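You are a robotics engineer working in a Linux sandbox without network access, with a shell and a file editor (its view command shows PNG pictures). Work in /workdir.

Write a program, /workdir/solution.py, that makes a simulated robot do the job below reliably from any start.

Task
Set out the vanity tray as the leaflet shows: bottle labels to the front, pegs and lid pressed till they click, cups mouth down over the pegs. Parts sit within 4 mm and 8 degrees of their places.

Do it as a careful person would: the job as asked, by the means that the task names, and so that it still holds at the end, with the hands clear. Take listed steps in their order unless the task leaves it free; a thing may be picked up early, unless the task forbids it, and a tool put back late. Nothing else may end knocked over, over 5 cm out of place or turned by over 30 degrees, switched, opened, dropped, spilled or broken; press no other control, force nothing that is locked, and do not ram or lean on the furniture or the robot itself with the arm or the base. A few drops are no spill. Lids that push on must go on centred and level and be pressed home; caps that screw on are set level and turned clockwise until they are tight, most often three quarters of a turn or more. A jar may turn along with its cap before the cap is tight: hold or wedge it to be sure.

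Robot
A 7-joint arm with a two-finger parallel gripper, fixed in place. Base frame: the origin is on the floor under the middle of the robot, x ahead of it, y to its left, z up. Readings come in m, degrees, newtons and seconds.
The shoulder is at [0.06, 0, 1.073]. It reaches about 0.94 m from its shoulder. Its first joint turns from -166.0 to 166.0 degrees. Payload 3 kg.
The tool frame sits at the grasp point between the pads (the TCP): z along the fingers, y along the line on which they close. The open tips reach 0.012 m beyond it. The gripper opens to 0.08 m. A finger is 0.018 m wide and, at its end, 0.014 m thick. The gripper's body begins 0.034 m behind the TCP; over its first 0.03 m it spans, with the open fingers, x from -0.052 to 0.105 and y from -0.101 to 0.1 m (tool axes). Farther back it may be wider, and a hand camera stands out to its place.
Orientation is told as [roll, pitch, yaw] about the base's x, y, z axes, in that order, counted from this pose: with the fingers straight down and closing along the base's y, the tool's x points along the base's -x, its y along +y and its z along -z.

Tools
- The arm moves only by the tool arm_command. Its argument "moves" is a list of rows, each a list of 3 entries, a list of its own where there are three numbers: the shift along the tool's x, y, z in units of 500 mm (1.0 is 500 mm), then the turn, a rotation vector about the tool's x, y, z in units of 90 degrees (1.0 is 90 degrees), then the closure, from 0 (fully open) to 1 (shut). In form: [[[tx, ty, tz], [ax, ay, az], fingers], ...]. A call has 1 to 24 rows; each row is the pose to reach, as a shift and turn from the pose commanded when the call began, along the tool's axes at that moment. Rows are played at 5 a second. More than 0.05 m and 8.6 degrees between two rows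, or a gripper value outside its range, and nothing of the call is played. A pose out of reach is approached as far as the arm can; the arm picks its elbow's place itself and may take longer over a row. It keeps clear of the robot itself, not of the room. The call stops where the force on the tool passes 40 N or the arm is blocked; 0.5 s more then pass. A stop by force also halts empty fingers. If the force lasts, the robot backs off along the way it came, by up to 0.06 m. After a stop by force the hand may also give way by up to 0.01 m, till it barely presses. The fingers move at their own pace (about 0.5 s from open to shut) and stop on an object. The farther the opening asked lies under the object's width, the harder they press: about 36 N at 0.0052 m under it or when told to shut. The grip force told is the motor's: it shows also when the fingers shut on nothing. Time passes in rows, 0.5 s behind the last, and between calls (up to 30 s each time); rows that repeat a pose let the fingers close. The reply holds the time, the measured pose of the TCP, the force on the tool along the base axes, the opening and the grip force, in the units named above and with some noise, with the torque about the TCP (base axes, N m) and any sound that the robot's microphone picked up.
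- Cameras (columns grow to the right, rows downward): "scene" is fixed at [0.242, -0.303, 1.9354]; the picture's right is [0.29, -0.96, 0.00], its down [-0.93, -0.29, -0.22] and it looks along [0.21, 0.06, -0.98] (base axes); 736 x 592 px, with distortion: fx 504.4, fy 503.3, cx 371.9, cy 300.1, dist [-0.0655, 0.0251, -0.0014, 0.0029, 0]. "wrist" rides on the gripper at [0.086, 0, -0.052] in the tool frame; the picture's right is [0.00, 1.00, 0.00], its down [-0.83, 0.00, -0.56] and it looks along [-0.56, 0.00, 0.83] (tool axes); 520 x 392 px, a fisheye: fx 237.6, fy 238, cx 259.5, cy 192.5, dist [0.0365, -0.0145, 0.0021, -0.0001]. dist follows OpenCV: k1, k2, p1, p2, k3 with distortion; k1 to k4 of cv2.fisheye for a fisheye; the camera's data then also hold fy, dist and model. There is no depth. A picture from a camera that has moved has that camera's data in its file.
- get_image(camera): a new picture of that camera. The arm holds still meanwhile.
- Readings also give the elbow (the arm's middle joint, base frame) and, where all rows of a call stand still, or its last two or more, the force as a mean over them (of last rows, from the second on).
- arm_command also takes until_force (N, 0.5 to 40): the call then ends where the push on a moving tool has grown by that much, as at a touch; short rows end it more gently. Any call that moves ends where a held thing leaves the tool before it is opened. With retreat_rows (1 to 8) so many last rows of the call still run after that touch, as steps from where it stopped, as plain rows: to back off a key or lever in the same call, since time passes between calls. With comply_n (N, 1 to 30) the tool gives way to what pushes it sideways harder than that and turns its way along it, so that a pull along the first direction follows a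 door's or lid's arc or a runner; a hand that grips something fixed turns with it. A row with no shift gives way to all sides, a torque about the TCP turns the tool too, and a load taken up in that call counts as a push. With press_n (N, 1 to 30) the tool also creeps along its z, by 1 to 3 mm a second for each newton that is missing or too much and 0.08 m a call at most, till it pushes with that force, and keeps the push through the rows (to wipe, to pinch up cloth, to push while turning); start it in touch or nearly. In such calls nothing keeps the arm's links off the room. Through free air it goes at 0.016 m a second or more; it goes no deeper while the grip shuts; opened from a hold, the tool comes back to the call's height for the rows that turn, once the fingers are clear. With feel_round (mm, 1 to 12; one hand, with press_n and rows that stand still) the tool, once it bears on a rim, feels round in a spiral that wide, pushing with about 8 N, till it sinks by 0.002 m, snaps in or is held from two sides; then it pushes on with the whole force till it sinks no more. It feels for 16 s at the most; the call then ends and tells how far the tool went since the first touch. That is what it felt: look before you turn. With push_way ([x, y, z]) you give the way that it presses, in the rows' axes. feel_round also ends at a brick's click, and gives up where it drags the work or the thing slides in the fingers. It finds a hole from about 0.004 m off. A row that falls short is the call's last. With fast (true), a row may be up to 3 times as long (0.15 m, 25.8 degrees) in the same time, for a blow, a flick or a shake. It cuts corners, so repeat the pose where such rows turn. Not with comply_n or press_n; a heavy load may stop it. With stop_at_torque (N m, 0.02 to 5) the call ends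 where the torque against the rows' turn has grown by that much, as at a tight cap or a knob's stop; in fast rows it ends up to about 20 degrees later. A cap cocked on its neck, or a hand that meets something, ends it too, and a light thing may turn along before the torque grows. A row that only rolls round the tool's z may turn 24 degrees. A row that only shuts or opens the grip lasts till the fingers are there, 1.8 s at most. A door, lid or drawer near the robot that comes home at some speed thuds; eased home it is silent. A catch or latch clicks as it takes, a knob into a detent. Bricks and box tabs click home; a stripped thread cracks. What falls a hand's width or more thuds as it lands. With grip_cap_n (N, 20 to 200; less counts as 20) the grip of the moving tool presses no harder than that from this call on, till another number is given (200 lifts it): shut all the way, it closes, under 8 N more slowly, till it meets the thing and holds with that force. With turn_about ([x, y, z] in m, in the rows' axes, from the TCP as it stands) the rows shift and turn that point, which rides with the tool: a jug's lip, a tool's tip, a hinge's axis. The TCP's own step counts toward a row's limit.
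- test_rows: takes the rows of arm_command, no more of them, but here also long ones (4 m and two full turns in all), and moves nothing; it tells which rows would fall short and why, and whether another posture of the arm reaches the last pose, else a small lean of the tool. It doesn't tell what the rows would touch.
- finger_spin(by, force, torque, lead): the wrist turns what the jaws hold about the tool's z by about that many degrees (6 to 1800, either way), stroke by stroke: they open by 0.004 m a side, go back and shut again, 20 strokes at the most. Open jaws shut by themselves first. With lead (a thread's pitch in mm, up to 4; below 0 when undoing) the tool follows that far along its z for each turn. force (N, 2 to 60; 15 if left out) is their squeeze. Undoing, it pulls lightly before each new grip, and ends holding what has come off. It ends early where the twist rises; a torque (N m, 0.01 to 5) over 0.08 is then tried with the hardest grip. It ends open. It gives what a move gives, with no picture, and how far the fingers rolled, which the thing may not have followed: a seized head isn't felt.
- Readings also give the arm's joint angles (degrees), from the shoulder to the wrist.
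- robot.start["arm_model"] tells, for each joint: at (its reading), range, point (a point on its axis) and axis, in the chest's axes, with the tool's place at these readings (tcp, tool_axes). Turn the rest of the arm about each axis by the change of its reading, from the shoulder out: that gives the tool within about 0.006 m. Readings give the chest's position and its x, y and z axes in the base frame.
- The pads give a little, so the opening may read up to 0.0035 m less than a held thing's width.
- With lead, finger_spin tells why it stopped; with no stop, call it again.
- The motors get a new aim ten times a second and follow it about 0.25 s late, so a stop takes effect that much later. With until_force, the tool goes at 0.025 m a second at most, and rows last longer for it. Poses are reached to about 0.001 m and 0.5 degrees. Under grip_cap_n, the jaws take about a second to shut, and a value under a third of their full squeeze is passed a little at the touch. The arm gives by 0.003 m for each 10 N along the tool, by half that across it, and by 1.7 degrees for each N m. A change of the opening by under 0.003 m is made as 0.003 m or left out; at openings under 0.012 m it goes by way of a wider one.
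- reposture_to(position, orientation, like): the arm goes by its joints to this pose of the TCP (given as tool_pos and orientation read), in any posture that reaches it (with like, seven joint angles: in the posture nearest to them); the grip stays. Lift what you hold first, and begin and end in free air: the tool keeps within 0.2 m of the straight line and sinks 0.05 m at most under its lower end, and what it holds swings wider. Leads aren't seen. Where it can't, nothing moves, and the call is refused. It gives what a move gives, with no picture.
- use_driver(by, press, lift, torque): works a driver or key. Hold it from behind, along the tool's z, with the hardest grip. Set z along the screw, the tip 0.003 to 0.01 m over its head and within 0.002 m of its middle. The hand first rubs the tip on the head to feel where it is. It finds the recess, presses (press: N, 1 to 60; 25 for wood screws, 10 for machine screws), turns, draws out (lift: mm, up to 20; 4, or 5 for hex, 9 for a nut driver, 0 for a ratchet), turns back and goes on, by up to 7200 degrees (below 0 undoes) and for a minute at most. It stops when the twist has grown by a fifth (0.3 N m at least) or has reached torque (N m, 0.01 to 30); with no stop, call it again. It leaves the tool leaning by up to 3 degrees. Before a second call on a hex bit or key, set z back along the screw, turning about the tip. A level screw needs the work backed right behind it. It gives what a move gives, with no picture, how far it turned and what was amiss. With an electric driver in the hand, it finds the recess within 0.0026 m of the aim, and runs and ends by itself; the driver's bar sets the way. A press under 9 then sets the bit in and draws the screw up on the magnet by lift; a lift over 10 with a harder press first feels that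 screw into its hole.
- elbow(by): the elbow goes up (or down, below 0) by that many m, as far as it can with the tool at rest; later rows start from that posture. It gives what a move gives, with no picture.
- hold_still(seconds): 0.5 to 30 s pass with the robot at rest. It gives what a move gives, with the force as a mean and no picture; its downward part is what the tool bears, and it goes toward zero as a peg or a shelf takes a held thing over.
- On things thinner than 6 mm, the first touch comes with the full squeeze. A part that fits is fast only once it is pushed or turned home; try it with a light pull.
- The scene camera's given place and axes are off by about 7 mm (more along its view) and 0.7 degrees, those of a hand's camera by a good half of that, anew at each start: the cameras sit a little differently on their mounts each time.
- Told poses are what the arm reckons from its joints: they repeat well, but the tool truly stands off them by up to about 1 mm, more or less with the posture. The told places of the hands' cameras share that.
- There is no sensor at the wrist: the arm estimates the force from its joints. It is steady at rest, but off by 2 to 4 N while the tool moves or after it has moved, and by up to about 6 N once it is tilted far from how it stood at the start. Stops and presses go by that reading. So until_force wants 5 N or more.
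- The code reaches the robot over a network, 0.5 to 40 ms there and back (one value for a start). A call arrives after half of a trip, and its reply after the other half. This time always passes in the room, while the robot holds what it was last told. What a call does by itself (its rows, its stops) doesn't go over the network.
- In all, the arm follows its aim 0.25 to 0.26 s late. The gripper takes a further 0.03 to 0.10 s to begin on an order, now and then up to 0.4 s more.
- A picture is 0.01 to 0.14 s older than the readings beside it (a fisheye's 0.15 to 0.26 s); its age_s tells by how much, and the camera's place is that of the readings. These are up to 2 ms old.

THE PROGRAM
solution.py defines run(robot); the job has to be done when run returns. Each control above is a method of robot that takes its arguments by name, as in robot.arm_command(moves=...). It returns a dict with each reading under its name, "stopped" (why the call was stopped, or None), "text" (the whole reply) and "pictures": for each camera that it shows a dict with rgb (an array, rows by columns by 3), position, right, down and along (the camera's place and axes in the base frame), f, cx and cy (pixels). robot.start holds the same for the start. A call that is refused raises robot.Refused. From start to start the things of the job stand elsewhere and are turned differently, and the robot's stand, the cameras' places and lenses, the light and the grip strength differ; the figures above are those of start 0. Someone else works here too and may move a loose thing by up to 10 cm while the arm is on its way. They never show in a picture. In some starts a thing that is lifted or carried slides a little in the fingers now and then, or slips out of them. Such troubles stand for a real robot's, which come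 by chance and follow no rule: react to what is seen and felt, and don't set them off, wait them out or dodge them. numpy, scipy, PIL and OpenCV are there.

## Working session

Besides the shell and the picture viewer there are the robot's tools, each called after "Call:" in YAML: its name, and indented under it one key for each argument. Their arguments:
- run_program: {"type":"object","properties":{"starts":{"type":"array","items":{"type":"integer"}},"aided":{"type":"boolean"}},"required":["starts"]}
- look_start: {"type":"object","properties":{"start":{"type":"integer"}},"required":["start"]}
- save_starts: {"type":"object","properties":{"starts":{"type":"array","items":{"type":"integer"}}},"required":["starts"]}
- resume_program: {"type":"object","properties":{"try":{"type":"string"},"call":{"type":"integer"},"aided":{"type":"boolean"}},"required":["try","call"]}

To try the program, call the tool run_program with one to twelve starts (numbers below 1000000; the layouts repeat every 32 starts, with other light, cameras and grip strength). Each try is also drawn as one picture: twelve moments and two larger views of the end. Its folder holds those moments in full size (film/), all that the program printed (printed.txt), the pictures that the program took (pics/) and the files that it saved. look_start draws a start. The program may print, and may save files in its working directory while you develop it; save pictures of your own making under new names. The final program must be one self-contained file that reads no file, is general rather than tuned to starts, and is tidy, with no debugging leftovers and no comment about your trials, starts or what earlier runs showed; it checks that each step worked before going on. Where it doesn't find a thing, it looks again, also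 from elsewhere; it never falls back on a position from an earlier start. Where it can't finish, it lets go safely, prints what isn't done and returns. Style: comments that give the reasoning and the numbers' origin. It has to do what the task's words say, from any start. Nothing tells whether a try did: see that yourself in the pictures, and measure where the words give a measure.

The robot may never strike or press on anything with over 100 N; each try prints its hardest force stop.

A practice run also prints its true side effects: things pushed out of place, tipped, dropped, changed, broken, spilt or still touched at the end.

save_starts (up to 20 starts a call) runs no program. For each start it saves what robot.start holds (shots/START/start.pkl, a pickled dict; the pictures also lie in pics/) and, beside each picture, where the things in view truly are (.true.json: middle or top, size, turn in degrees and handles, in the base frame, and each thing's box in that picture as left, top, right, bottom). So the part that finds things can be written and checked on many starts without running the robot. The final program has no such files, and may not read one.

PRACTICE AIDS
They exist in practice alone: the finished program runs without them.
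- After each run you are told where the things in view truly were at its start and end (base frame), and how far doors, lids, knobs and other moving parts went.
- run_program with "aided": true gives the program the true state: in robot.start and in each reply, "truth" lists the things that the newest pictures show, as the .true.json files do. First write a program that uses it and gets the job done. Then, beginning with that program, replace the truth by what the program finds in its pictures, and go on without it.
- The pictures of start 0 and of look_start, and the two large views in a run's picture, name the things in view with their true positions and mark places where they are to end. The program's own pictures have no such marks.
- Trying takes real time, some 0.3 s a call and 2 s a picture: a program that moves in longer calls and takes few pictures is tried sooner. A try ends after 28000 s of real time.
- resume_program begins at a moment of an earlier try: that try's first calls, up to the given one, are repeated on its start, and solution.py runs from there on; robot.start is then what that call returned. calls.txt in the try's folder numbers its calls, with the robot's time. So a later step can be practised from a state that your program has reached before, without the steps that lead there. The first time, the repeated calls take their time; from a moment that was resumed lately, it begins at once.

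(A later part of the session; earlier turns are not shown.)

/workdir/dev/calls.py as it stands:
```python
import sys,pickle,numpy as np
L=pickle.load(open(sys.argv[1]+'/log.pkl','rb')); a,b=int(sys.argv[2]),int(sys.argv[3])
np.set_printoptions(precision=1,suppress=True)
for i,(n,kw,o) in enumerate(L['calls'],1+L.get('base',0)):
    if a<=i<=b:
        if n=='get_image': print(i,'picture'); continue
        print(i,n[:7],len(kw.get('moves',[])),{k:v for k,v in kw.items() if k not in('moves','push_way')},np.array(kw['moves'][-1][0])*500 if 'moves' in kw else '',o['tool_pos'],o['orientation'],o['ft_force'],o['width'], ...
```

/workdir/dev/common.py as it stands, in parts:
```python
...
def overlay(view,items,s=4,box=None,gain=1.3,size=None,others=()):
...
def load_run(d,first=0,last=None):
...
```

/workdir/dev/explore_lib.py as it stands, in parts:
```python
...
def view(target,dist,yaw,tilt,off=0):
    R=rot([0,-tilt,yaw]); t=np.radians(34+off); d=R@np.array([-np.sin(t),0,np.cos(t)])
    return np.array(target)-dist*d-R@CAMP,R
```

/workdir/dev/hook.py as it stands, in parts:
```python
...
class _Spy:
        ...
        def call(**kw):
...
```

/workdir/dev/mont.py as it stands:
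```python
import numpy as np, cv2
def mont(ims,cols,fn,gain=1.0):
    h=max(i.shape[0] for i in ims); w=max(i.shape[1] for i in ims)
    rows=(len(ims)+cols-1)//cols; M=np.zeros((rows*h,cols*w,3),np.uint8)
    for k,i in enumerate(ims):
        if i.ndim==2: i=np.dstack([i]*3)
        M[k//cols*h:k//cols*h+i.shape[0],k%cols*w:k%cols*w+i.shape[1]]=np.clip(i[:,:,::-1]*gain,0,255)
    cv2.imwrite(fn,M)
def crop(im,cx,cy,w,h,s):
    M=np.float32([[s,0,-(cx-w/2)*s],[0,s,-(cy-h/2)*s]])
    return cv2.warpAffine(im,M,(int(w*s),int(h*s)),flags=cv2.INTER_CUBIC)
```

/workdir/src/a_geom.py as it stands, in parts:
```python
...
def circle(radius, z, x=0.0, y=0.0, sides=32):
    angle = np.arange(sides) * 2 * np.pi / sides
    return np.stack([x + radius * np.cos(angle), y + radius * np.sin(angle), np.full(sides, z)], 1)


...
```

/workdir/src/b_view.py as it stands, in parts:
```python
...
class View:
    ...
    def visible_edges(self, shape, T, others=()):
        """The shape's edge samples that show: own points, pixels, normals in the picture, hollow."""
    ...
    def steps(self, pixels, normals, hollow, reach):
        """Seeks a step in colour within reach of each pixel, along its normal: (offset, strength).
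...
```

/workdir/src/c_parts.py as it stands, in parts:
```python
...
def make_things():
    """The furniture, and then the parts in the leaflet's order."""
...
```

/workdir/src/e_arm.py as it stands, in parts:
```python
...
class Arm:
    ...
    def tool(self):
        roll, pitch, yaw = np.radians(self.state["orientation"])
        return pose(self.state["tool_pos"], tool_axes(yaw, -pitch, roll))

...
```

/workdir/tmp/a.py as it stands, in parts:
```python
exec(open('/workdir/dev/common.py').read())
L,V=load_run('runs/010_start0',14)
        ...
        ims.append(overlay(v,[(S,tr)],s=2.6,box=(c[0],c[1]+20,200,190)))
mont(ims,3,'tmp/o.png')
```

```bash
cd /workdir; cut -c1-150 runs/011_start0/notes.txt | grep -v "touch stopped"
```

```text
right peg seat cost 0.8 width 16 angles [-90.  16.   0.] call 56
  hover right peg rating 0.61 shift [ 1.   0.  -0.1] 0.0
  grip short 0.4 width 14.8 of 16 force 36.1
  closed support 0.84 n 25 [ 0.5 -0.2  0. ] [ 0.   0.1 -0. ]
  gauge support 0.81 n 34 [-0.3  0.  -0.6] [ 0.1  0.5 -0. ] foot [0.1 0.3 0.7]
  host 0.72 [ 0.1 -0.4  0.2]
  gauge support 0.88 n 32 [ 0.1 -0.   0. ] [ 0.   0.4 -0. ] foot [ 0.2  0.5 -0. ]
  host 0.59 [-0.1  0.1  0.1]
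   miss [ 0.2 -0.3 -9. ] 0.3
   miss [ 0.3 -0.3 -7.8] 0.3
   miss [ 0.2 -0.4 -7.9] 0.3
  lowered [-0.7  1.  -5.1] of 6 [-0.3, -3.1, 2.6]
   HEARD snap call 72
  pressed snap [-1.6  1.2  2.2] [-5.9, 1.0, 22.8] [-5.41, 0.81, 19.56]
  check support 0.90 n 40 [ 0.9 -0.8 -0.2] [0.6 0.6 0. ]
left cup seat cost 0.8 width 56 angles [15. 16.  0.] call 75
  hover left cup rating 0.50 shift [ 1.8 -0.   0.2] 0.0
   STOPPED stopped in row 2: the held thing left the tool; the commanded pose is now the measured one call 79
  grip short 0.2 width 50.2 of 56 force 5.0
  closed support 0.43 n 103 [-0.8 -0.5  0.1] [ 0.  -0.1  0. ]
  gauge support 0.23 n 107 [-1.7 -0.1  0.7] [ 0.1 -2.9 -0. ] foot [ 1.3 -5.8 -0.1]
  host 0.87 [-0.5  0.7 -0. ]
  gauge support 0.15 n 106 [-0.4 -0.1 -1. ] [-0. -3.  0.] foot [ 1.  -4.3  1.3]
  host 0.67 [-0.3 -0.1  0. ]
   miss [  0.1  -0.4 -13.8] 0.3
   miss [ -0.2  -0.3 -11.8] 0.2
   miss [ -0.2  -0.3 -11.9] 0.2
  lowered [-0.  -0.4  2.6] of 10 [0.2, -2.4, 1.6]
  check support 0.17 n 132 [0.4 0.2 1.1] [-0.9 -0.   0. ]
right cup seat cost 0.0 width 56 angles [ 0. -0.  0.] call 92
  hover right cup rating 0.52 shift [ 1.1 -0.8  0.1] 0.0
   STOPPED stopped in row 2: the held thing left the tool; the commanded pose is now the measured one call 96
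  grip short 0.1 width 51.0 of 56 force 2.7
  closed support 0.44 n 102 [-0.1 -0.4  0.1] [-0.1 -0.1  0. ]
  gauge support 0.54 n 102 [-0.2  0.4 -0.1] [ 0.7 -1.7  0. ] foot [-0.5 -2.5  0.2]
  host 0.92 [ 0.1 -0.3 -0.1]
  gauge support 0.62 n 90 [-0.4  0.4  0.3] [ 0.2  0.  -0. ] foot [ 0.1 -0.4 -0.3]
  host 0.76 [ 1.1 -0.4 -0. ]
   miss [  1.    0.2 -13.7] 0.3
   miss [ -0.6   0.2 -12.6] 0.3
   miss [ -0.5   0.3 -11.4] 0.3
  lowered [-1.  -0.2  1.4] of 10 [-1.1, -0.4, 3.2]
  check support 0.71 n 121 [1.  3.7 2.4] [-0.9  1.  -0. ]
jar seat cost 2.7 width 48 angles [-165.  -32.    0.] call 109
  hover jar rating 0.54 shift [-1.1  0.6  0.2] 0.0
  grip short 0.1 width 47.0 of 48 force 36.0
  closed support 0.56 n 88 [-0.4  0.1  0.1] [-0.1 -0.1  0. ]
  gauge support 0.69 n 89 [ 0.8  0.2 -0.9] [-0.2  0.3 -0.1] foot [-0.3 -0.6  1.2]
  host 0.82 [-2.4  0.9  0. ]
  gauge support 0.80 n 88 [ 0.3  0.1 -0.2] [-0.  -0.1 -0. ] foot [-0.1 -0.1  0.4]
  host 0.81 [ 0.1 -0.1  0. ]
   miss [  0.1   0.  -13.7] 0.4
  lowered [-1.   0.1 -1.2] of 10 [-1.2, -2.2, 1.7]
  check support 0.75 n 83 [ 0.9 -0.3  1.7] [-0.1  0.1 -0. ]
lid seat cost 0.0 width 16 angles [165.  -0.   0.] call 125
  hover lid rating 0.25 shift [-0.4  1.   0.1] 0.0
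  grip short -0.4 width 15.1 of 16 force 36.0
  closed support 0.71 n 46 [-0.9 -0.1 -0. ] [ 0. -0. -0.]
  gauge support 0.61 n 47 [ 0.1  0.  -1.3] [-0.1  1.4  0. ] foot [-0.2 -0.6  1.3]
  host 0.22 [-0.   0.6  0. ]
  gauge support 0.64 n 47 [ 0.3 -0.  -0.2] [-0.1  0.4 -0. ] foot [-0.1 -0.4  0.2]
  host 0.17 [ 0.1 -0.2  0. ]
   miss [-0.5 -0.4 -9.6] 0.2
   miss [-0.2  0.7 -7.9] 0.2
   miss [-0.  -0.4 -8. ] 0.2
  lowered [-0.5  0.6 -2.6] of 6 [-1.9, -1.2, 2.2]
   HEARD snap call 141
  pressed snap [-1.1  0.9 -1. ] [-9.6, 2.1, 24.0] [-8.92, 2.07, 22.26]
  check support 0.77 n 76 [ 0.2 -0.6  0.8] [ 0.8 -0.6 -0. ]
caddy seat cost 1.5 width 58 angles [  0. -24.   0.] call 144
  hover caddy rating 0.41 shift [-0.3  0.6  0.6] 0.2
  grip short 0.2 width 57.7 of 58 force 35.6
  closed support 0.59 n 239 [-0.4  0.2  0.5] [ 0.1 -0.1  0. ]
  gauge support 0.67 n 239 [ 0.5 -0.1 -0.6] [-0.5 -0.  -0. ] foot [0.4 0.2 0.8]
  host 0.76 [ 1.1 -0.7  0.1]
  gauge support 0.63 n 238 [ 0.1  0.  -0.1] [-0.2 -0.  -0.1] foot [ 0.3 -0.   0.1]
  host 0.81 [ 0.5  0.3 -0.2]
   miss [  0.6   0.2 -14.3] 0.1
   miss [ -0.3   0.  -11.8] 0.1
  lowered [-0.5 -0.2 -1.9] of 10 [-0.7, -1.5, 1.2]
  check support 0.80 n 298 [-0.1 -0.8  2.1] [-0.7  0.1 -0.2]
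yellow carton seat cost 0.4 width 16 angles [180.  -8.   0.] call 160
  hover yellow carton rating 0.86 shift [-1.2  1.1 -0. ] -0.2
  grip short 0.1 width 15.4 of 16 force 17.4
  closed support 0.80 n 86 [-0.5  0.1 -0.1] [-0.1 -0.2  0.1]
  gauge support 0.93 n 87 [-0.6  0.2  0.8] [-0.1  0.8  0. ] foot [-0.3 -0.8 -0.9]
  host 0.42 [-0.9  1.1  0.1]
  gauge support 0.92 n 86 [-0.3  0.   0.3] [-0.   0.1 -0.1] foot [-0.1  0.1 -0.3]
  host 0.46 [ 0.1 -0.5  0.2]
   miss [ -0.9  -0.1 -61.7] 0.3
   miss [  0.7   0.1 -60.1] 0.3
   miss [ -0.2  -0.4 -59.9] 0.3
  lowered [-0.3 -0.8 -0.1] of 58 [-0.4, -0.8, 0.9]
  check support 1.00 n 65 [-0.3  0.4  0.8] [-1.   0.7 -0.1]
pink carton seat cost 1.2 width 16 angles [180.  16.   0.] call 181
  hover pink carton rating 0.71 shift [-0.9  1.2  0. ] -0.4
  grip short 0.6 width 15.4 of 16 force 16.9
  closed support 0.70 n 79 [-0.4  0.7  0.1] [-0.1 -0.5 -0.4]
  gauge support 0.92 n 80 [ 0.5 -0.   0. ] [ 0.1  0.9 -0. ] foot [ 0.2 -2.  -0.2]
  host 0.30 [ 0.2 -1.1 -0. ]
  gauge support 0.88 n 80 [ 0.1 -0.  -0. ] [-0. -0.  0.] foot [-0. -0.  0.]
  host 0.30 [ 0.4 -0.4  0.1]
   miss [  0.1   0.2 -60.9] 0.3
  lowered [-0.1 -0.7 -1.4] of 58 [-0.8, -0.9, -0.4]
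  check support 0.97 n 65 [-0.8  0.6  1.8] [ 0.2  0.8 -0.5]
orange kit seat cost 0.0 width 17 angles [ 0. -0.  0.] call 196
  hover orange kit rating 0.83 shift [0.3 0.4 0. ] -0.2
  grip short 0.2 width 16.5 of 17 force 18.2
  closed support 0.99 n 68 [0.3 0.5 0. ] [-0.2  0.3  0.5]
  gauge support 0.91 n 86 [-0.3  0.   0.1] [-0.1  0.3  0.1] foot [ 0.2  0.6 -0.1]
  host 0.08 [1.  0.2 0. ]
  gauge support 0.88 n 86 [-0.3 -0.   0.2] [-0.   0.   0.1] foot [ 0.1 -0.3 -0.2]
  host 0.12 [-0.1  0.   0. ]
   miss [ -0.5   0.2 -61.5] 0.2
   miss [  0.2   0.1 -60.5] 0.1
  lowered [-0.5  0.4 -0.3] of 58 [-0.4, -1.5, 5.0]
  check support 0.91 n 70 [-0.7  0.1  0.7] [0.7 0.2 0.6]
comb seat cost 4.3 width 13 angles [ 0. 24.  0.] call 213
  hover comb rating 0.78 shift [0.7 0.7 0.1] 2.8
  grip short 0.2 width 12.5 of 13 force 18.3
  closed support 0.91 n 53 [-0.1  0.2  0. ] [-0.2 -0.1 -0.1]
  gauge support 0.86 n 73 [-0.4 -0.  -0.5] [-0.   0.7  0.1] foot [0.1 1.7 0.6]
  host 0.12 [-0.9 -0.3 -0.1]
  gauge support 0.89 n 72 [ 0.1 -0.1 -0.1] [-0.1 -0.1 -0. ] foot [ 0.2 -0.1  0.1]
  host 0.08 [-0.1 -0.2 -0.1]
   miss [ -0.7   1.2 -61.9] 0.4
   miss [ -0.3  -0.2 -59.1] 0.4
   miss [ -0.2  -0.3 -60.3] 0.3
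  lowered [-0.1  0.3 -1.6] of 58 [-1.1, -0.6, 2.9]
  check support 0.74 n 64 [ 0.3 -0.   1.3] [ 0.9 -0.4  1. ]
teal kit seat cost 0.0 width 17 angles [ 0. -0.  0.] call 231
  hover teal kit rating 0.78 shift [ 0.2  0.1 -0. ] -0.3
  grip short -0.7 width 16.5 of 17 force 17.5
  closed support 0.99 n 69 [ 0.4  0.3 -0. ] [-0.2  0.4  0.3]
  gauge support 0.91 n 79 [-0.5  0.   0.2] [0.  0.3 0.2] foot [-0.1  0.4 -0.2]
  host 0.14 [-0.1  0.4 -0. ]
  gauge support 0.92 n 79 [-0.1 -0.1  0.2] [-0.1  0.2 -0.1] foot [ 0.1  0.5 -0.2]
  host 0.20 [-0.  -0.4 -0. ]
   miss [ -0.1   0.4 -61. ] 0.3
   miss [  0.    0.5 -60.2] 0.3
   miss [  0.2  -0.5 -59.9] 0.3
  lowered [-0.7 -0.3 -1.4] of 58 [-0.6, -2.5, 0.4]
  check support 0.93 n 70 [-0.3  0.3  1.6] [ 1.  -0.2 -0.8]
dispenser seat cost 0.3 width 23.4 angles [-90.  -0.   0.] call 249
  hover dispenser rating 0.42 shift [-0.1  0.8 -0. ] 1.1
  grip short 0.1 width 23.5 of 23.4 force 35.7
  closed support 0.55 n 181 [0.4 0.2 0.1] [0.2 0.2 0.2]
  gauge support 0.57 n 178 [-0.7 -0.1 -0.8] [0.2 1.4 0.3] foot [4.  0.8 0.8]
  host 0.88 [ 1.  -0.1  0.1]
  gauge support 0.53 n 178 [-0.2 -0.2 -0.1] [-0.3  0.7  0.7] foot [ 2.1 -0.8  0.1]
  host 0.87 [-1.2  0.7  0.1]
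   miss [ -0.6   0.8 -13.9] 0.2
   miss [ -0.3  -0.4 -12.2] 0.2
   miss [ -0.3  -0.3 -12.2] 0.2
  lowered [-0.7  0.7 -9.5] of 10 [0.2, -0.8, -2.8]
  felt  None [-1.1  1.1 -9.1]
  check support 0.15 n 172 [0.  0.4 0.1] [-0.2  0.2  0.4]
dish seat cost 0.6 width 9 angles [-90.   8.   0.] call 269
  hover dish rating 0.62 shift [-1.8 -1.   0.1] -0.5
  grip short -0.0 width 9.3 of 9 force 35.7
  closed support 0.77 n 78 [ 0.3 -0.9  0.3] [-0.4 -0.4  0.5]
  gauge support 0.89 n 78 [-0.3  0.3  0.8] [ 1.6  1.  -0.6] foot [-0.4 -0.6 -1.9]
  host 0.92 [-0.9  0.6  0.1]
  gauge support 0.92 n 61 [ 0.  0. -0.] [0.1 0.2 0. ] foot [-0.1 -0.  -0. ]
  host 0.89 [ 0.  -0.1  0.3]
   miss [ -0.6   0.  -13.1] 0.3
   miss [  0.1   0.3 -11.8] 0.2
   miss [  0.2   0.4 -11.9] 0.2
  lowered [-1.3  0.   0.7] of 10 [-1.0, -1.6, -0.7]
  check support 1.00 n 63 [-0.9 -0.3  0.2] [ 0.1  0.1 -1. ]
soap seat cost 6.0 width 54 angles [-90.  24.   0.] call 288
  hover soap rating 0.00 shift [-0.1  0.8  0. ] -0.5
   relocate soap 0.5066372 [ 53.5 -82.9  -0.1]
soap seat cost 6.9 width 54 angles [-90.  16.   0.] call 295
  hover soap rating 0.26 shift [2.7 2.4 0.1] -1.2
  grip short -0.4 width 53.1 of 54 force 36.4
  closed support 0.56 n 68 [0.5 1.3 0.1] [-0.4  0.1  0.9]
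  gauge support 0.57 n 67 [-0.4  0.   0.6] [-0.   1.5 -0.2] foot [-0.1  0.  -0.5]
  host 0.52 [-0.2  0.4  0.4]
  gauge support 0.62 n 67 [-0.5 -0.1  0.4] [-0.3 -0.1  0.1] foot [ 0.7  0.  -0.3]
  host 0.38 [ 1.1 -0.7  0.1]
   miss [-0.2  0.3 -9.2] 0.4
   miss [ 0.1  0.5 -8. ] 0.4
   miss [ 0.1 -0.7 -8. ] 0.4
  lowered [-0.2  0.3  2.3] of 6 [1.1, -0.6, 0.4]
  check support 0.43 n 64 [-0.1 -0.8 -2.9] [ 0.1 -0.3 -0.4]
shampoo seat cost 0.7 width 20 angles [105.  -0.   0.] call 313
  hover shampoo rating 0.11 shift [0.6 0.9 0.1] 0.0
   relocate shampoo 0.295474 [0.4 0.7 0.1]
   relocate shampoo 0.38913885 [0.3 0.4 0.1]
shampoo seat cost 0.6 width 20 angles [90.  8.  0.] call 322
  hover shampoo rating 0.12 shift [-0.9  0.   0. ] 0.0
   relocate shampoo 0.30671597 [-0.9  0.1  0. ]
   relocate shampoo 0.42728555 [-0.8  0.   0. ]
shampoo seat cost 0.6 width 20 angles [90.  8.  0.] call 331
  hover shampoo rating 0.14 shift [-0.4 -0.2 -0. ] 0.0
   relocate shampoo 0.33319718 [-0.3  0.2 -0.1]
   relocate shampoo 0.41920415 [-0.2  0.3 -0.1]
shampoo seat cost 0.6 width 20 angles [90.  8.  0.] call 340
  hover shampoo rating 0.17 shift [0.4 0.1 0.1] 0.0
   relocate shampoo 0.336553 [ 0.4 -0.3  0.2]
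   relocate shampoo 0.4587657 [ 0.4 -0.3  0.2]
shampoo seat cost 0.6 width 20 angles [90.  8.  0.] call 349
  hover shampoo rating 0.17 shift [-0.2 -0.5 -0. ] 0.0
   relocate shampoo 0.34598604 [-0.1 -0.3 -0.1]
   relocate shampoo 0.4563729 [-0.1 -0.4 -0.1]
shampoo seat cost 0.6 width 20 angles [90.  8.  0.] call 358
  hover shampoo rating 0.18 shift [-0.4  0.8  0.1] 0.0
   relocate shampoo 0.35063303 [-0.4  0.5  0.2]
shampoo seat cost 0.6 width 20 angles [90.  8.  0.] call 363
  hover shampoo rating 0.19 shift [ 0.1 -0.2  0. ] 0.0
   relocate shampoo 0.35749185 [ 0.1 -0.4  0.1]
shampoo seat cost 0.6 width 20 angles [90.  8.  0.] call 369
  hover shampoo rating 0.13 shift [ 0.1  0.4 -0. ] 0.0
   relocate shampoo 0.33458608 [0.1 0.2 0.1]
   relocate shampoo 0.43467343 [0.2 0.1 0.1]
conditioner seat cost 0.0 width 20 angles [90. -0.  0.] call 379
  hover conditioner rating 0.57 shift [-0.2  0.6  0.1] 0.0
conditioner seat cost 0.0 width 20 angles [90. -0.  0.] call 382
  hover conditioner rating 0.46 shift [-1.  -0.5  0.1] 0.0
conditioner seat cost 0.0 width 20 angles [90. -0.  0.] call 384
  hover conditioner rating 0.44 shift [2.8 0.6 0.1] 0.0
conditioner seat cost 0.3 width 20 angles [90. -8.  0.] call 387
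  hover conditioner rating 0.34 shift [-1.7 -1.1  0.1] 0.0
  grip short -0.1 width 20.0 of 20 force 36.1
  closed support 0.50 n 74 [-0.1 -0.4  0. ] [ 0.1 -0.1 -0. ]
  gauge support 0.64 n 74 [ 0.6  0.1 -0.7] [0.2 0.1 0. ] foot [-0.7 -0.1  0.7]
  label 0
  host 0.88 [-0.4 -0.1 -0.1]
  gauge support 0.70 n 75 [ 0.6  0.1 -0.4] [-0.  -0.2 -0. ] foot [-0.2  0.1  0.5]
  label 2
  host 0.92 [ 0.2 -0.   0. ]
   miss [ -0.2   0.1 -13.4] 0.4
  lowered [-0.2  0.6 -0.9] of 10 [-0.7, -0.6, 1.2]
  check support 0.84 n 92 [-1.6 -0.2  3.4] [-0.1 -1.1 -0. ]
shower gel seat cost 2.5 width 20 angles [90. -0.  0.] call 403
  hover shower gel rating 0.29 shift [-0.5  0.5  0.1] 0.0
  grip short 0.0 width 20.0 of 20 force 36.1
  closed support 0.59 n 77 [-0.4 -0.1  0.1] [-0.3 -0.1  0. ]
  gauge support 0.52 n 77 [ 0.3  0.3 -0.5] [-0.3  0.1 -0. ] foot [-0.5  0.8  0.5]
  label 0
  host 0.82 [-0.9  0.6 -0.4]
  gauge support 0.72 n 77 [ 1.2 -0.2 -0.6] [ 0.3  1.9 -0. ] foot [-3.8 -0.6  0.6]
  label -6
  host 0.81 [ 1.2 -0.4  0.1]
   miss [  0.2   0.3 -13.9] 0.3
   miss [  0.2   0.4 -11.9] 0.4
   miss [  0.6  -0.7 -11.7] 0.4
  lowered [ -0.3   0.3 -11.5] of 10 [-1.1, -0.4, 1.0]
  felt stopped in row 3: it sank and bears again, or is h None [ 2.2  1.1 -2.3]
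  check support 0.74 n 89 [-0.8 -0.9  2.8] [ 0.2 -1.3 -0. ]
body lotion seat cost 2.5 width 20 angles [90. -0.  0.] call 422
  hover body lotion rating 0.50 shift [ 0.9 -0.7  0.1] 0.0
  grip short 0.0 width 20.0 of 20 force 36.1
  closed support 0.72 n 76 [ 0.3 -0.1  0.1] [ 0.2  0.3 -0. ]
  gauge support 0.57 n 73 [ 0.2 -0.2 -0.5] [0.  0.2 0. ] foot [-0.5 -0.3  0.5]
  label 2
  host 0.75 [-0.3  0.1 -0.1]
  gauge support 0.61 n 74 [ 0.3 -0.1  0. ] [-0.  -0.2  0. ] foot [-0. -0. -0.]
  label 0
  host 0.87 [ 0.1 -0.1 -0. ]
   miss [  0.2  -0.7 -13.7] 0.4
   miss [ -0.3   0.1 -11.6] 0.4
   miss [  0.7   0.4 -12.6] 0.4
  lowered [-0.4 -0.6 -0.5] of 10 [-0.9, -1.2, 0.0]
  check support 0.79 n 90 [-1.2  0.4  2.5] [ 0. -1.  0.]
sign seat cost 1.5 width 3 angles [180.  24.   0.] call 440
  hover sign rating 0.71 shift [0.7 0.4 0. ] -0.3
  grip short 0.2 width 2.3 of 3 force 36.4
  closed support 0.77 n 48 [ 0.  -0.3  0. ] [ 0.2 -0.  -0.4]
  gauge support 0.92 n 102 [-0.5  0.6 -0.5] [-0.3 -0.1 -0.9] foot [-0.4  0.4  0.6]
  host 0.89 [-0.7 -1.3 -0.1]
  gauge support 0.94 n 102 [-0.2  0.3  0.4] [ 0.1 -0.7 -0.3] foot [ 0.   1.3 -0.2]
  host 0.77 [0.5 0.  0. ]
   miss [  0.9   0.3 -14.1] 0.4
   miss [ -0.5   0.  -11.6] 0.4
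   miss [ -0.4   0.  -11.7] 0.4
  lowered [ 0.5 -0.  -0.7] of 10 [-0.8, 0.5, -0.4]
  check support 0.48 n 111 [0.6 0.  0. ] [-0.  -0.7  0.7]
```

View /workdir/runs/011_start0/film.png

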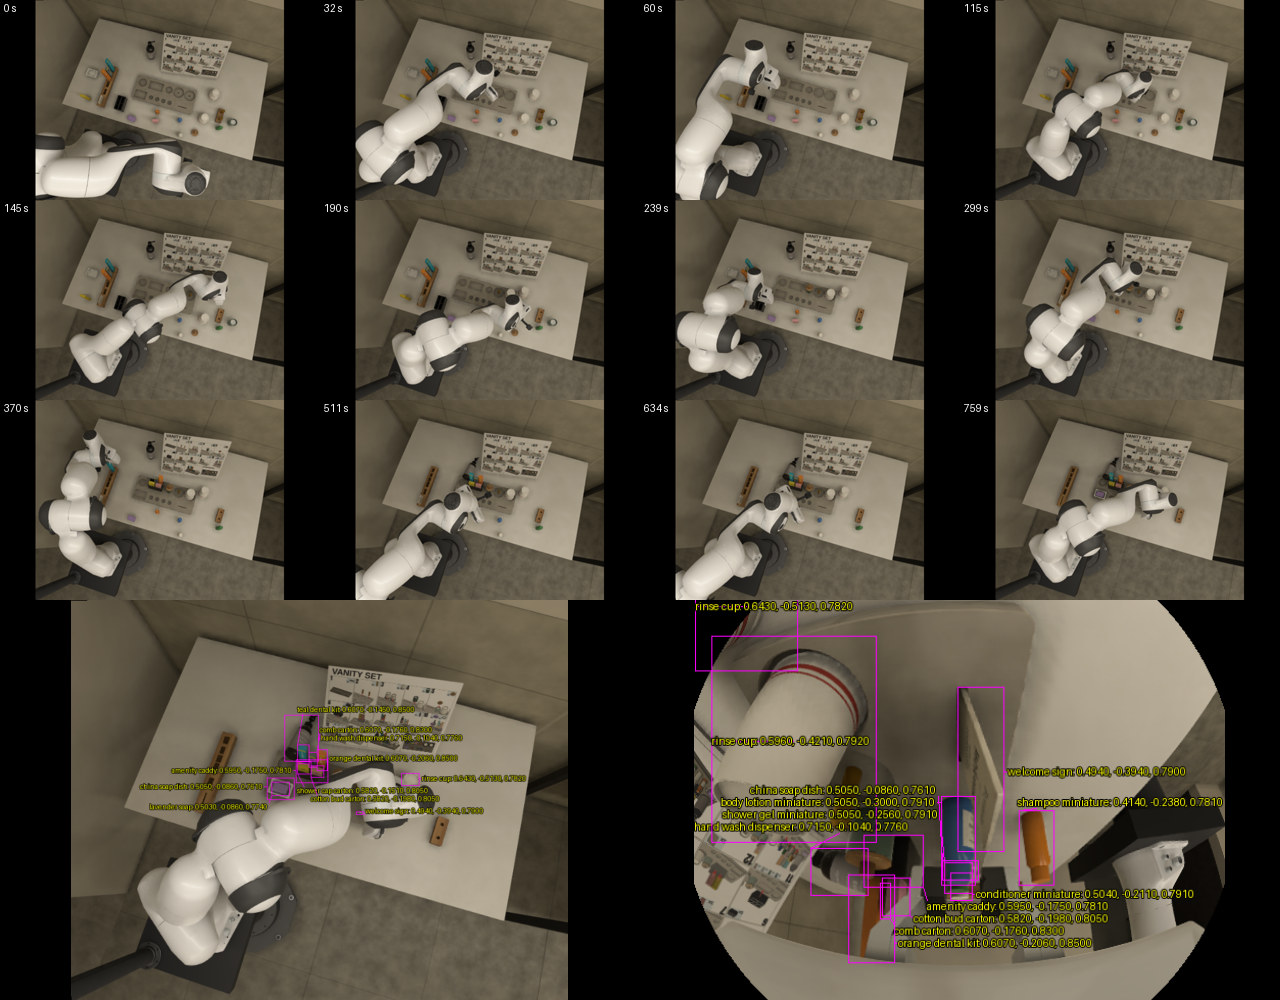

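```bash
cd /workdir; cat > dev/show.py <<'E'
# dev/show.py RUN THING call... : the pictures with the believed pose of THING drawn in (after the picture's own fit)
exec(open('/workdir/dev/common.py').read())
L,V=load_run(sys.argv[1]); W=make_things(); ims=[]
names=sys.argv[2].split(','); calls=list(map(int,sys.argv[3:]))
for i,v in enumerate(V):
    if v.meta['call'] in calls or (len(calls)==2 and calls[1]<0 and calls[0]<=v.meta['call']<=-calls[1]):
        nxt=V[min(i+1,len(V)-1)].meta; items=[]
        for n in names:
            T=v.tool@nxt['held'] if v.meta['holding']==n else v.meta['poses'][n]
            items.append((W[n].kind.shape,T))
        im=overlay(v,items,s=1.25,box=(260,196,440,392)); cv2.putText(im,str(v.meta['call']),(5,20),0,0.7,(255,255,0),2); ims.append(im)
mont(ims,3,'tmp/o.png')
E
python3 dev/show.py runs/011_start0 "left cup" 76 -92; python3 dev/calls.py runs/011_start0 76 84;  python3 dev/calls.py runs/011_start0 94 100
```

```text
76 arm_com 11 {} [-119.2  127.5    1.1] [0.6456, -0.5882, 0.8551] [0.0, -16.3, -75.2] [-2.6, -2.5, 0.3] 0.0699 0.0  
77 picture
78 arm_com 11 {'until_force': 8} [ 9.4  2.3 33.8] [0.6484, -0.5882, 0.8202] [0.0, -15.8, -75.2] [0.1, -2.2, 0.2] 0.0699 0.0  
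79 arm_com 2 {'grip_cap_n': 200} [0. 0. 0.] [0.6484, -0.5882, 0.8204] [-0.1, -15.8, -75.2] [0.2, -2.0, 0.4] 0.0502 5.0 stopped in row 2: the held thing left the tool; the commande 
80 picture
81 arm_com 13 {} [ 218.4   12.  -145.4] [0.596, -0.3438, 0.9007] [-0.1, -15.8, -75.3] [-1.8, 0.4, 0.4] 0.0531 0.0  
82 picture
83 arm_com 7 {} [17.6  0.8 52.3] [0.5963, -0.3411, 0.8454] [-0.2, -13.0, -75.6] [-0.9, -1.7, -1.2] 0.0531 0.0  
84 picture
94 picture
95 arm_com 11 {'until_force': 8} [-0.8  1.5 35.8] [0.4615, -0.5544, 0.8179] [0.2, -0.1, -90.1] [-0.3, -1.0, -0.2] 0.0702 0.0  
96 arm_com 2 {'grip_cap_n': 200} [0. 0. 0.] [0.4619, -0.5547, 0.8183] [0.0, 0.3, -90.1] [0.5, -0.2, 1.5] 0.051 2.7 stopped in row 2: the held thing left the tool; the commande 
97 picture
98 arm_com 12 {} [131.8 133.6 -79.9] [0.596, -0.4231, 0.8988] [0.0, 0.3, -90.1] [-1.0, -1.8, -0.6] 0.051 2.2  
99 picture
100 arm_com 7 {} [-1.1 -1.2 55.6] [0.5947, -0.4242, 0.843] [0.5, 2.0, -90.1] [-0.1, -2.4, 0.1] 0.051 2.1  
```

View /workdir/tmp/o.png

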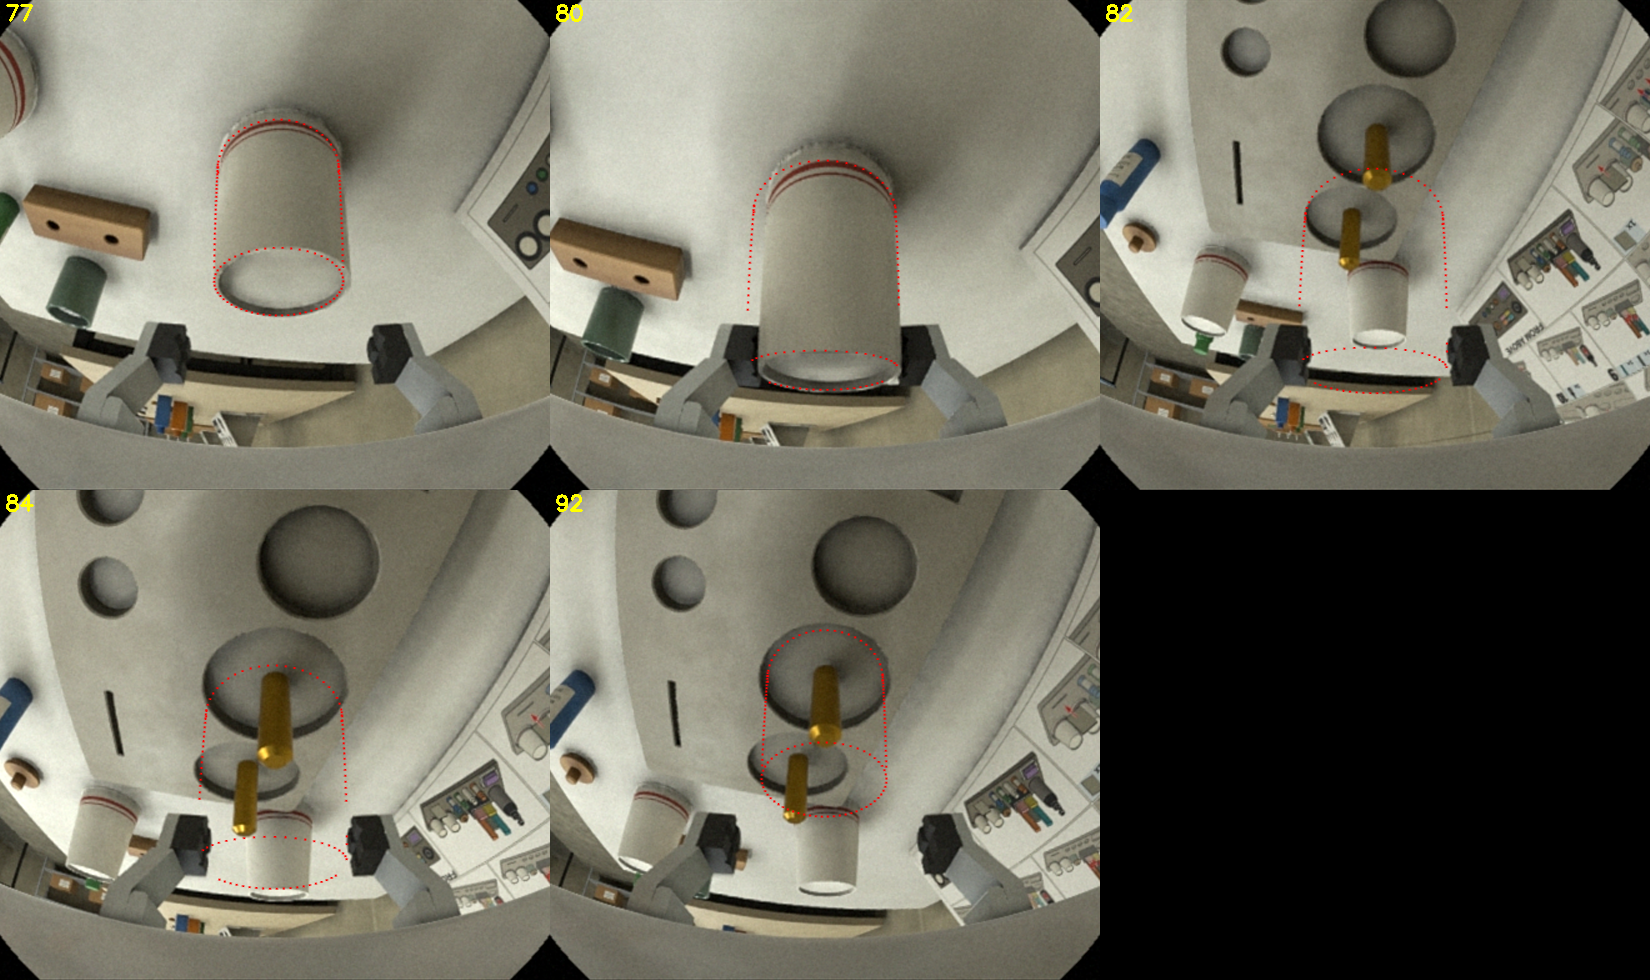

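```bash
cd /workdir; python3 dev/show.py runs/011_start0 "dispenser" 250 -270; python3 dev/calls.py runs/011_start0 250 269
```

```text
250 arm_com 11 {} [ 72.3 213.1  13.4] [0.8212, -0.0666, 0.9589] [0.0, 0.2, -53.3] [-1.1, -0.8, -1.0] 0.0354 0.1  
251 picture
252 arm_com 11 {'until_force': 8} [ 0.9 -0.4 33.1] [0.8203, -0.0667, 0.9259] [-0.2, -0.2, -52.3] [0.3, -1.1, 0.1] 0.0354 0.0  
253 arm_com 2 {'grip_cap_n': 200} [0. 0. 0.] [0.8202, -0.0667, 0.926] [-0.2, -0.2, -52.3] [0.0, -1.3, 0.3] 0.0235 35.7  
254 picture
255 arm_com 24 {} [  94.  -135.3  -45.5] [0.6548, -0.0752, 0.9709] [0.0, -0.5, 117.7] [-0.6, -1.0, -2.9] 0.0235 36.0  
256 arm_com 13 {} [-27.6  51.8   9.6] [0.5962, -0.0746, 0.9611] [-0.2, -0.2, -180.0] [-1.5, -2.1, -3.0] 0.0235 36.1  
257 picture
258 arm_com 3 {} [ 0.7  0.2 10.8] [0.5972, -0.0744, 0.95] [0.0, -1.9, -179.9] [0.0, 0.0, -3.6] 0.0235 36.0  
259 picture
260 arm_com 2 {} [-0.6  0.1  1.3] [0.5966, -0.0753, 0.9491] [-0.3, -2.5, -179.4] [-0.6, -1.5, -3.7] 0.0235 35.8  
261 arm_com 2 {} [-0.5 -0.8  1.9] [0.5963, -0.0741, 0.9474] [-0.3, -2.5, -179.4] [-0.5, -1.1, -3.5] 0.0235 35.6  
262 arm_com 2 {} [-0.3  0.4  0.2] [0.5963, -0.0742, 0.9474] [-0.3, -2.5, -179.4] [-0.5, -1.1, -3.4] 0.0235 36.0  
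263 arm_com 2 {} [-0.3  0.3  0.2] [0.5953, -0.0746, 0.9466] [-0.3, -2.5, -179.4] [-1.4, -1.7, -3.0] 0.0235 35.8  
264 arm_com 5 {'until_force': 6} [ 1.4  0.  14.3] [0.5962, -0.0751, 0.9449] [-0.3, -2.5, -179.4] [-0.4, 0.4, -1.2] 0.0235 36.1 stopped in row 3: the force on the tool changed by as much a 
265 arm_com 5 {'until_force': 6} [ 0.4 -0.5 12.6] [0.5967, -0.0752, 0.9447] [-0.3, -2.5, -179.4] [0.2, -0.8, -2.8] 0.0235 36.2 stopped in row 2: the force on the tool changed by as much a 
266 arm_com 3 {'press_n': 8, 'feel_round': 3} [0. 0. 0.] [0.5981, -0.0744, 0.9443] [0.1, -2.8, 179.6] [-0.4, -2.1, 5.5] 0.0235 35.7  
267 arm_com 2 {} [0. 0. 0.] [0.5979, -0.0748, 0.9443] [-0.1, -2.8, 179.6] [-0.7, -0.8, 0.8] 0.0357 0.0  
268 arm_com 4 {} [ -1.7  -0.1 -34.3] [0.5973, -0.0732, 0.9758] [-0.2, -2.8, -179.9] [-1.5, -1.5, 0.3] 0.0357 0.1  
269 picture
```

View /workdir/tmp/o.png

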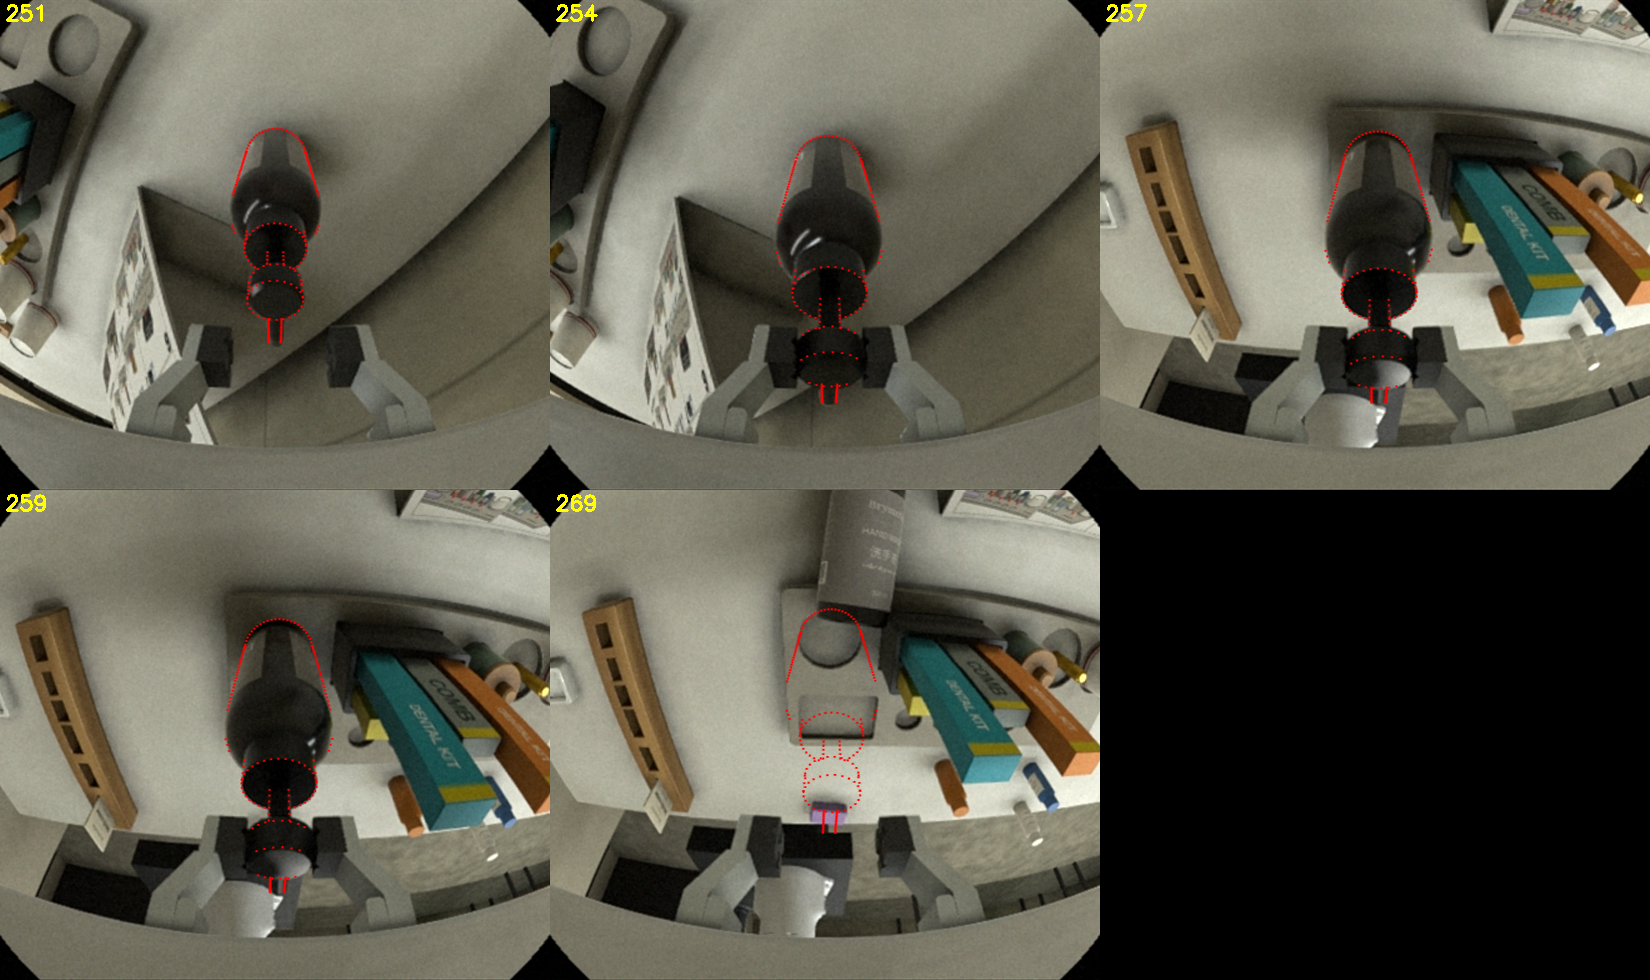

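```bash
cd /workdir; cat > tmp/a.py <<'E'
exec(open('/workdir/dev/common.py').read())
L,V=load_run('runs/011_start0'); W=make_things(); ims=[]
calls=[v.meta['call'] for v in V]; print([c for c in calls if c>378])
for i,v in enumerate(V):
    c=v.meta['call']
    if c in (315,324) or 387<c:
        n='shampoo' if c<379 else 'conditioner' if c<=403 else 'shower gel' if c<=422 else 'body lotion' if c<=440 else 'sign'
        nxt=V[min(i+1,len(V)-1)].meta
        T=v.tool@nxt['held'] if v.meta['holding']==n else nxt['poses'][n]
        im=overlay(v,[(W[n].kind.shape,T)],s=2,box=(260,215,110,230)); cv2.putText(im,str(c),(5,20),0,0.7,(255,255,0),2); ims.append(im)
mont(ims,8,'tmp/o.png')
E
python3 tmp/a.py
```

```text
[379, 382, 384, 387, 389, 392, 395, 397, 403, 405, 408, 410, 412, 422, 424, 427, 429, 431, 440, 443, 446, 449, 451, 460]
```

View /workdir/tmp/o.png

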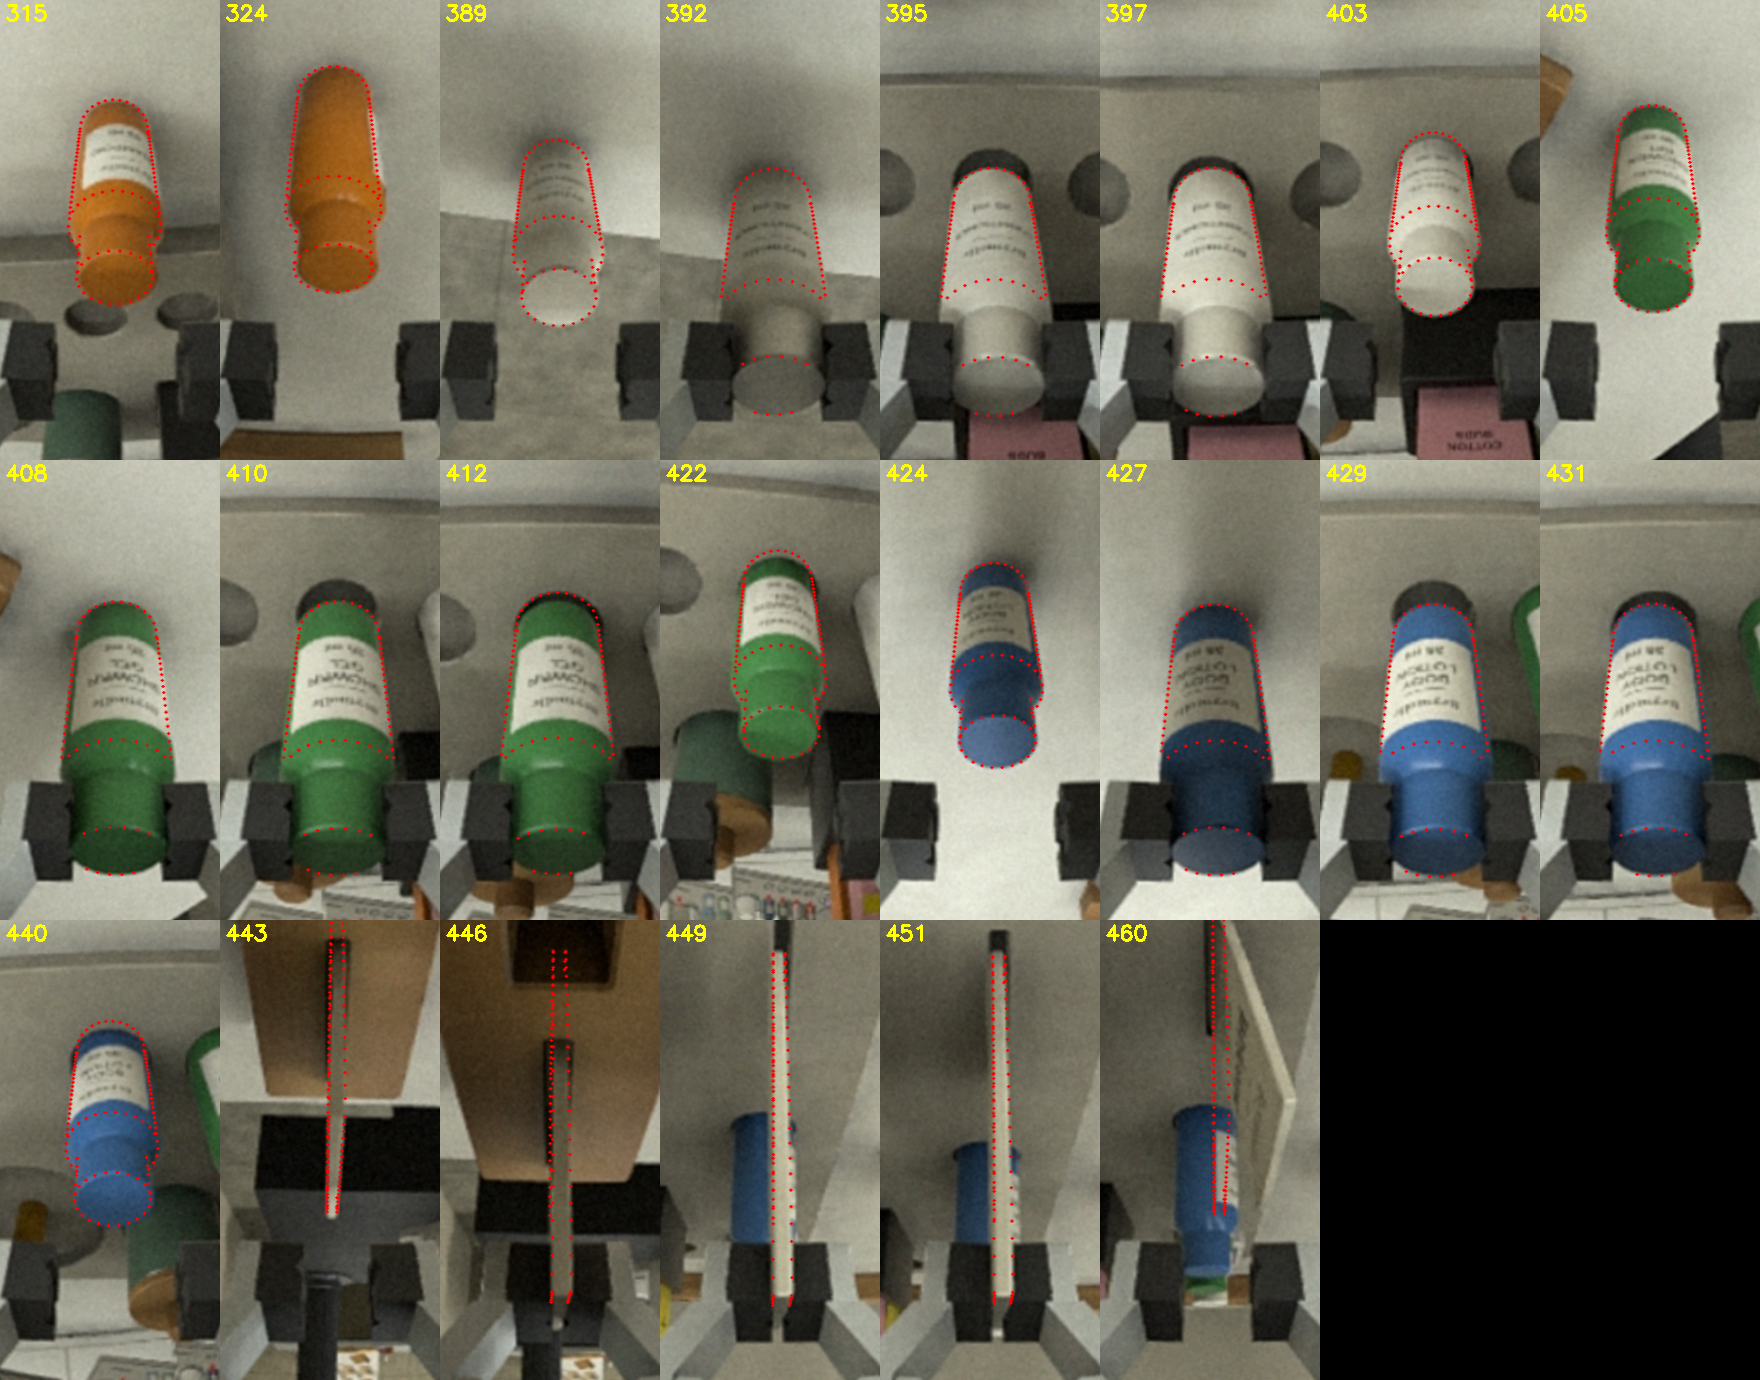

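```bash
cd /workdir; cat >> dev/common.py <<'E'
def judge(view,sh,T,size=380,others=(),gain=1.3):
    P,px,nr,ho=view.visible_edges(sh,T,others); o,s=view.steps(px,nr,ho,2)
    if not len(px): return np.zeros((size,size,3),np.uint8)
    lo,hi=px.min(0)-8,px.max(0)+8; c=(lo+hi)/2; w=max(hi-lo); k=size/w
    g=view.rgb*gain if gain else 255*(view.rgb/255)**0.55
    im=crop(np.clip(g,0,255).astype(np.uint8),c[0],c[1],w,w,k)
    for u,oo,ss in zip((px-(c-w/2))*k,o,s): cv2.circle(im,(int(u[0]*16),int(u[1]*16)),20,(0,255,0) if ss>0.5 and abs(oo)<0.8 else (255,255,0) if ss>0.5 else (255,0,0),-1,cv2.LINE_AA,4)
    return im
E
cat > tmp/a.py <<'E'
exec(open('/workdir/dev/common.py').read())
L,V=load_run('runs/011_start0'); W=make_things(); ims=[]
for n in sys.argv[1:]:
    idx=[i for i,v in enumerate(V) if v.meta['holding']==n]
    for i in (idx[0]-1,idx[0],idx[1]):
        v=V[i]; nxt=V[i+1].meta
        T=v.tool@nxt['held'] if v.meta['holding']==n else nxt['poses'][n]
        oth=[(W[k].kind.shape,p) for k,p in v.meta['poses'].items() if k!=n]
        im=judge(v,W[n].kind.shape,T,320,oth,gain=0); cv2.putText(im,str(v.meta['call']),(5,20),0,0.7,(255,255,0),2); ims.append(im)
mont(ims,6,'tmp/o.png')
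E
python3 tmp/a.py "right peg" "right cup" jar lid caddy dispenser soap "body lotion"
```

```text
(no output)
```

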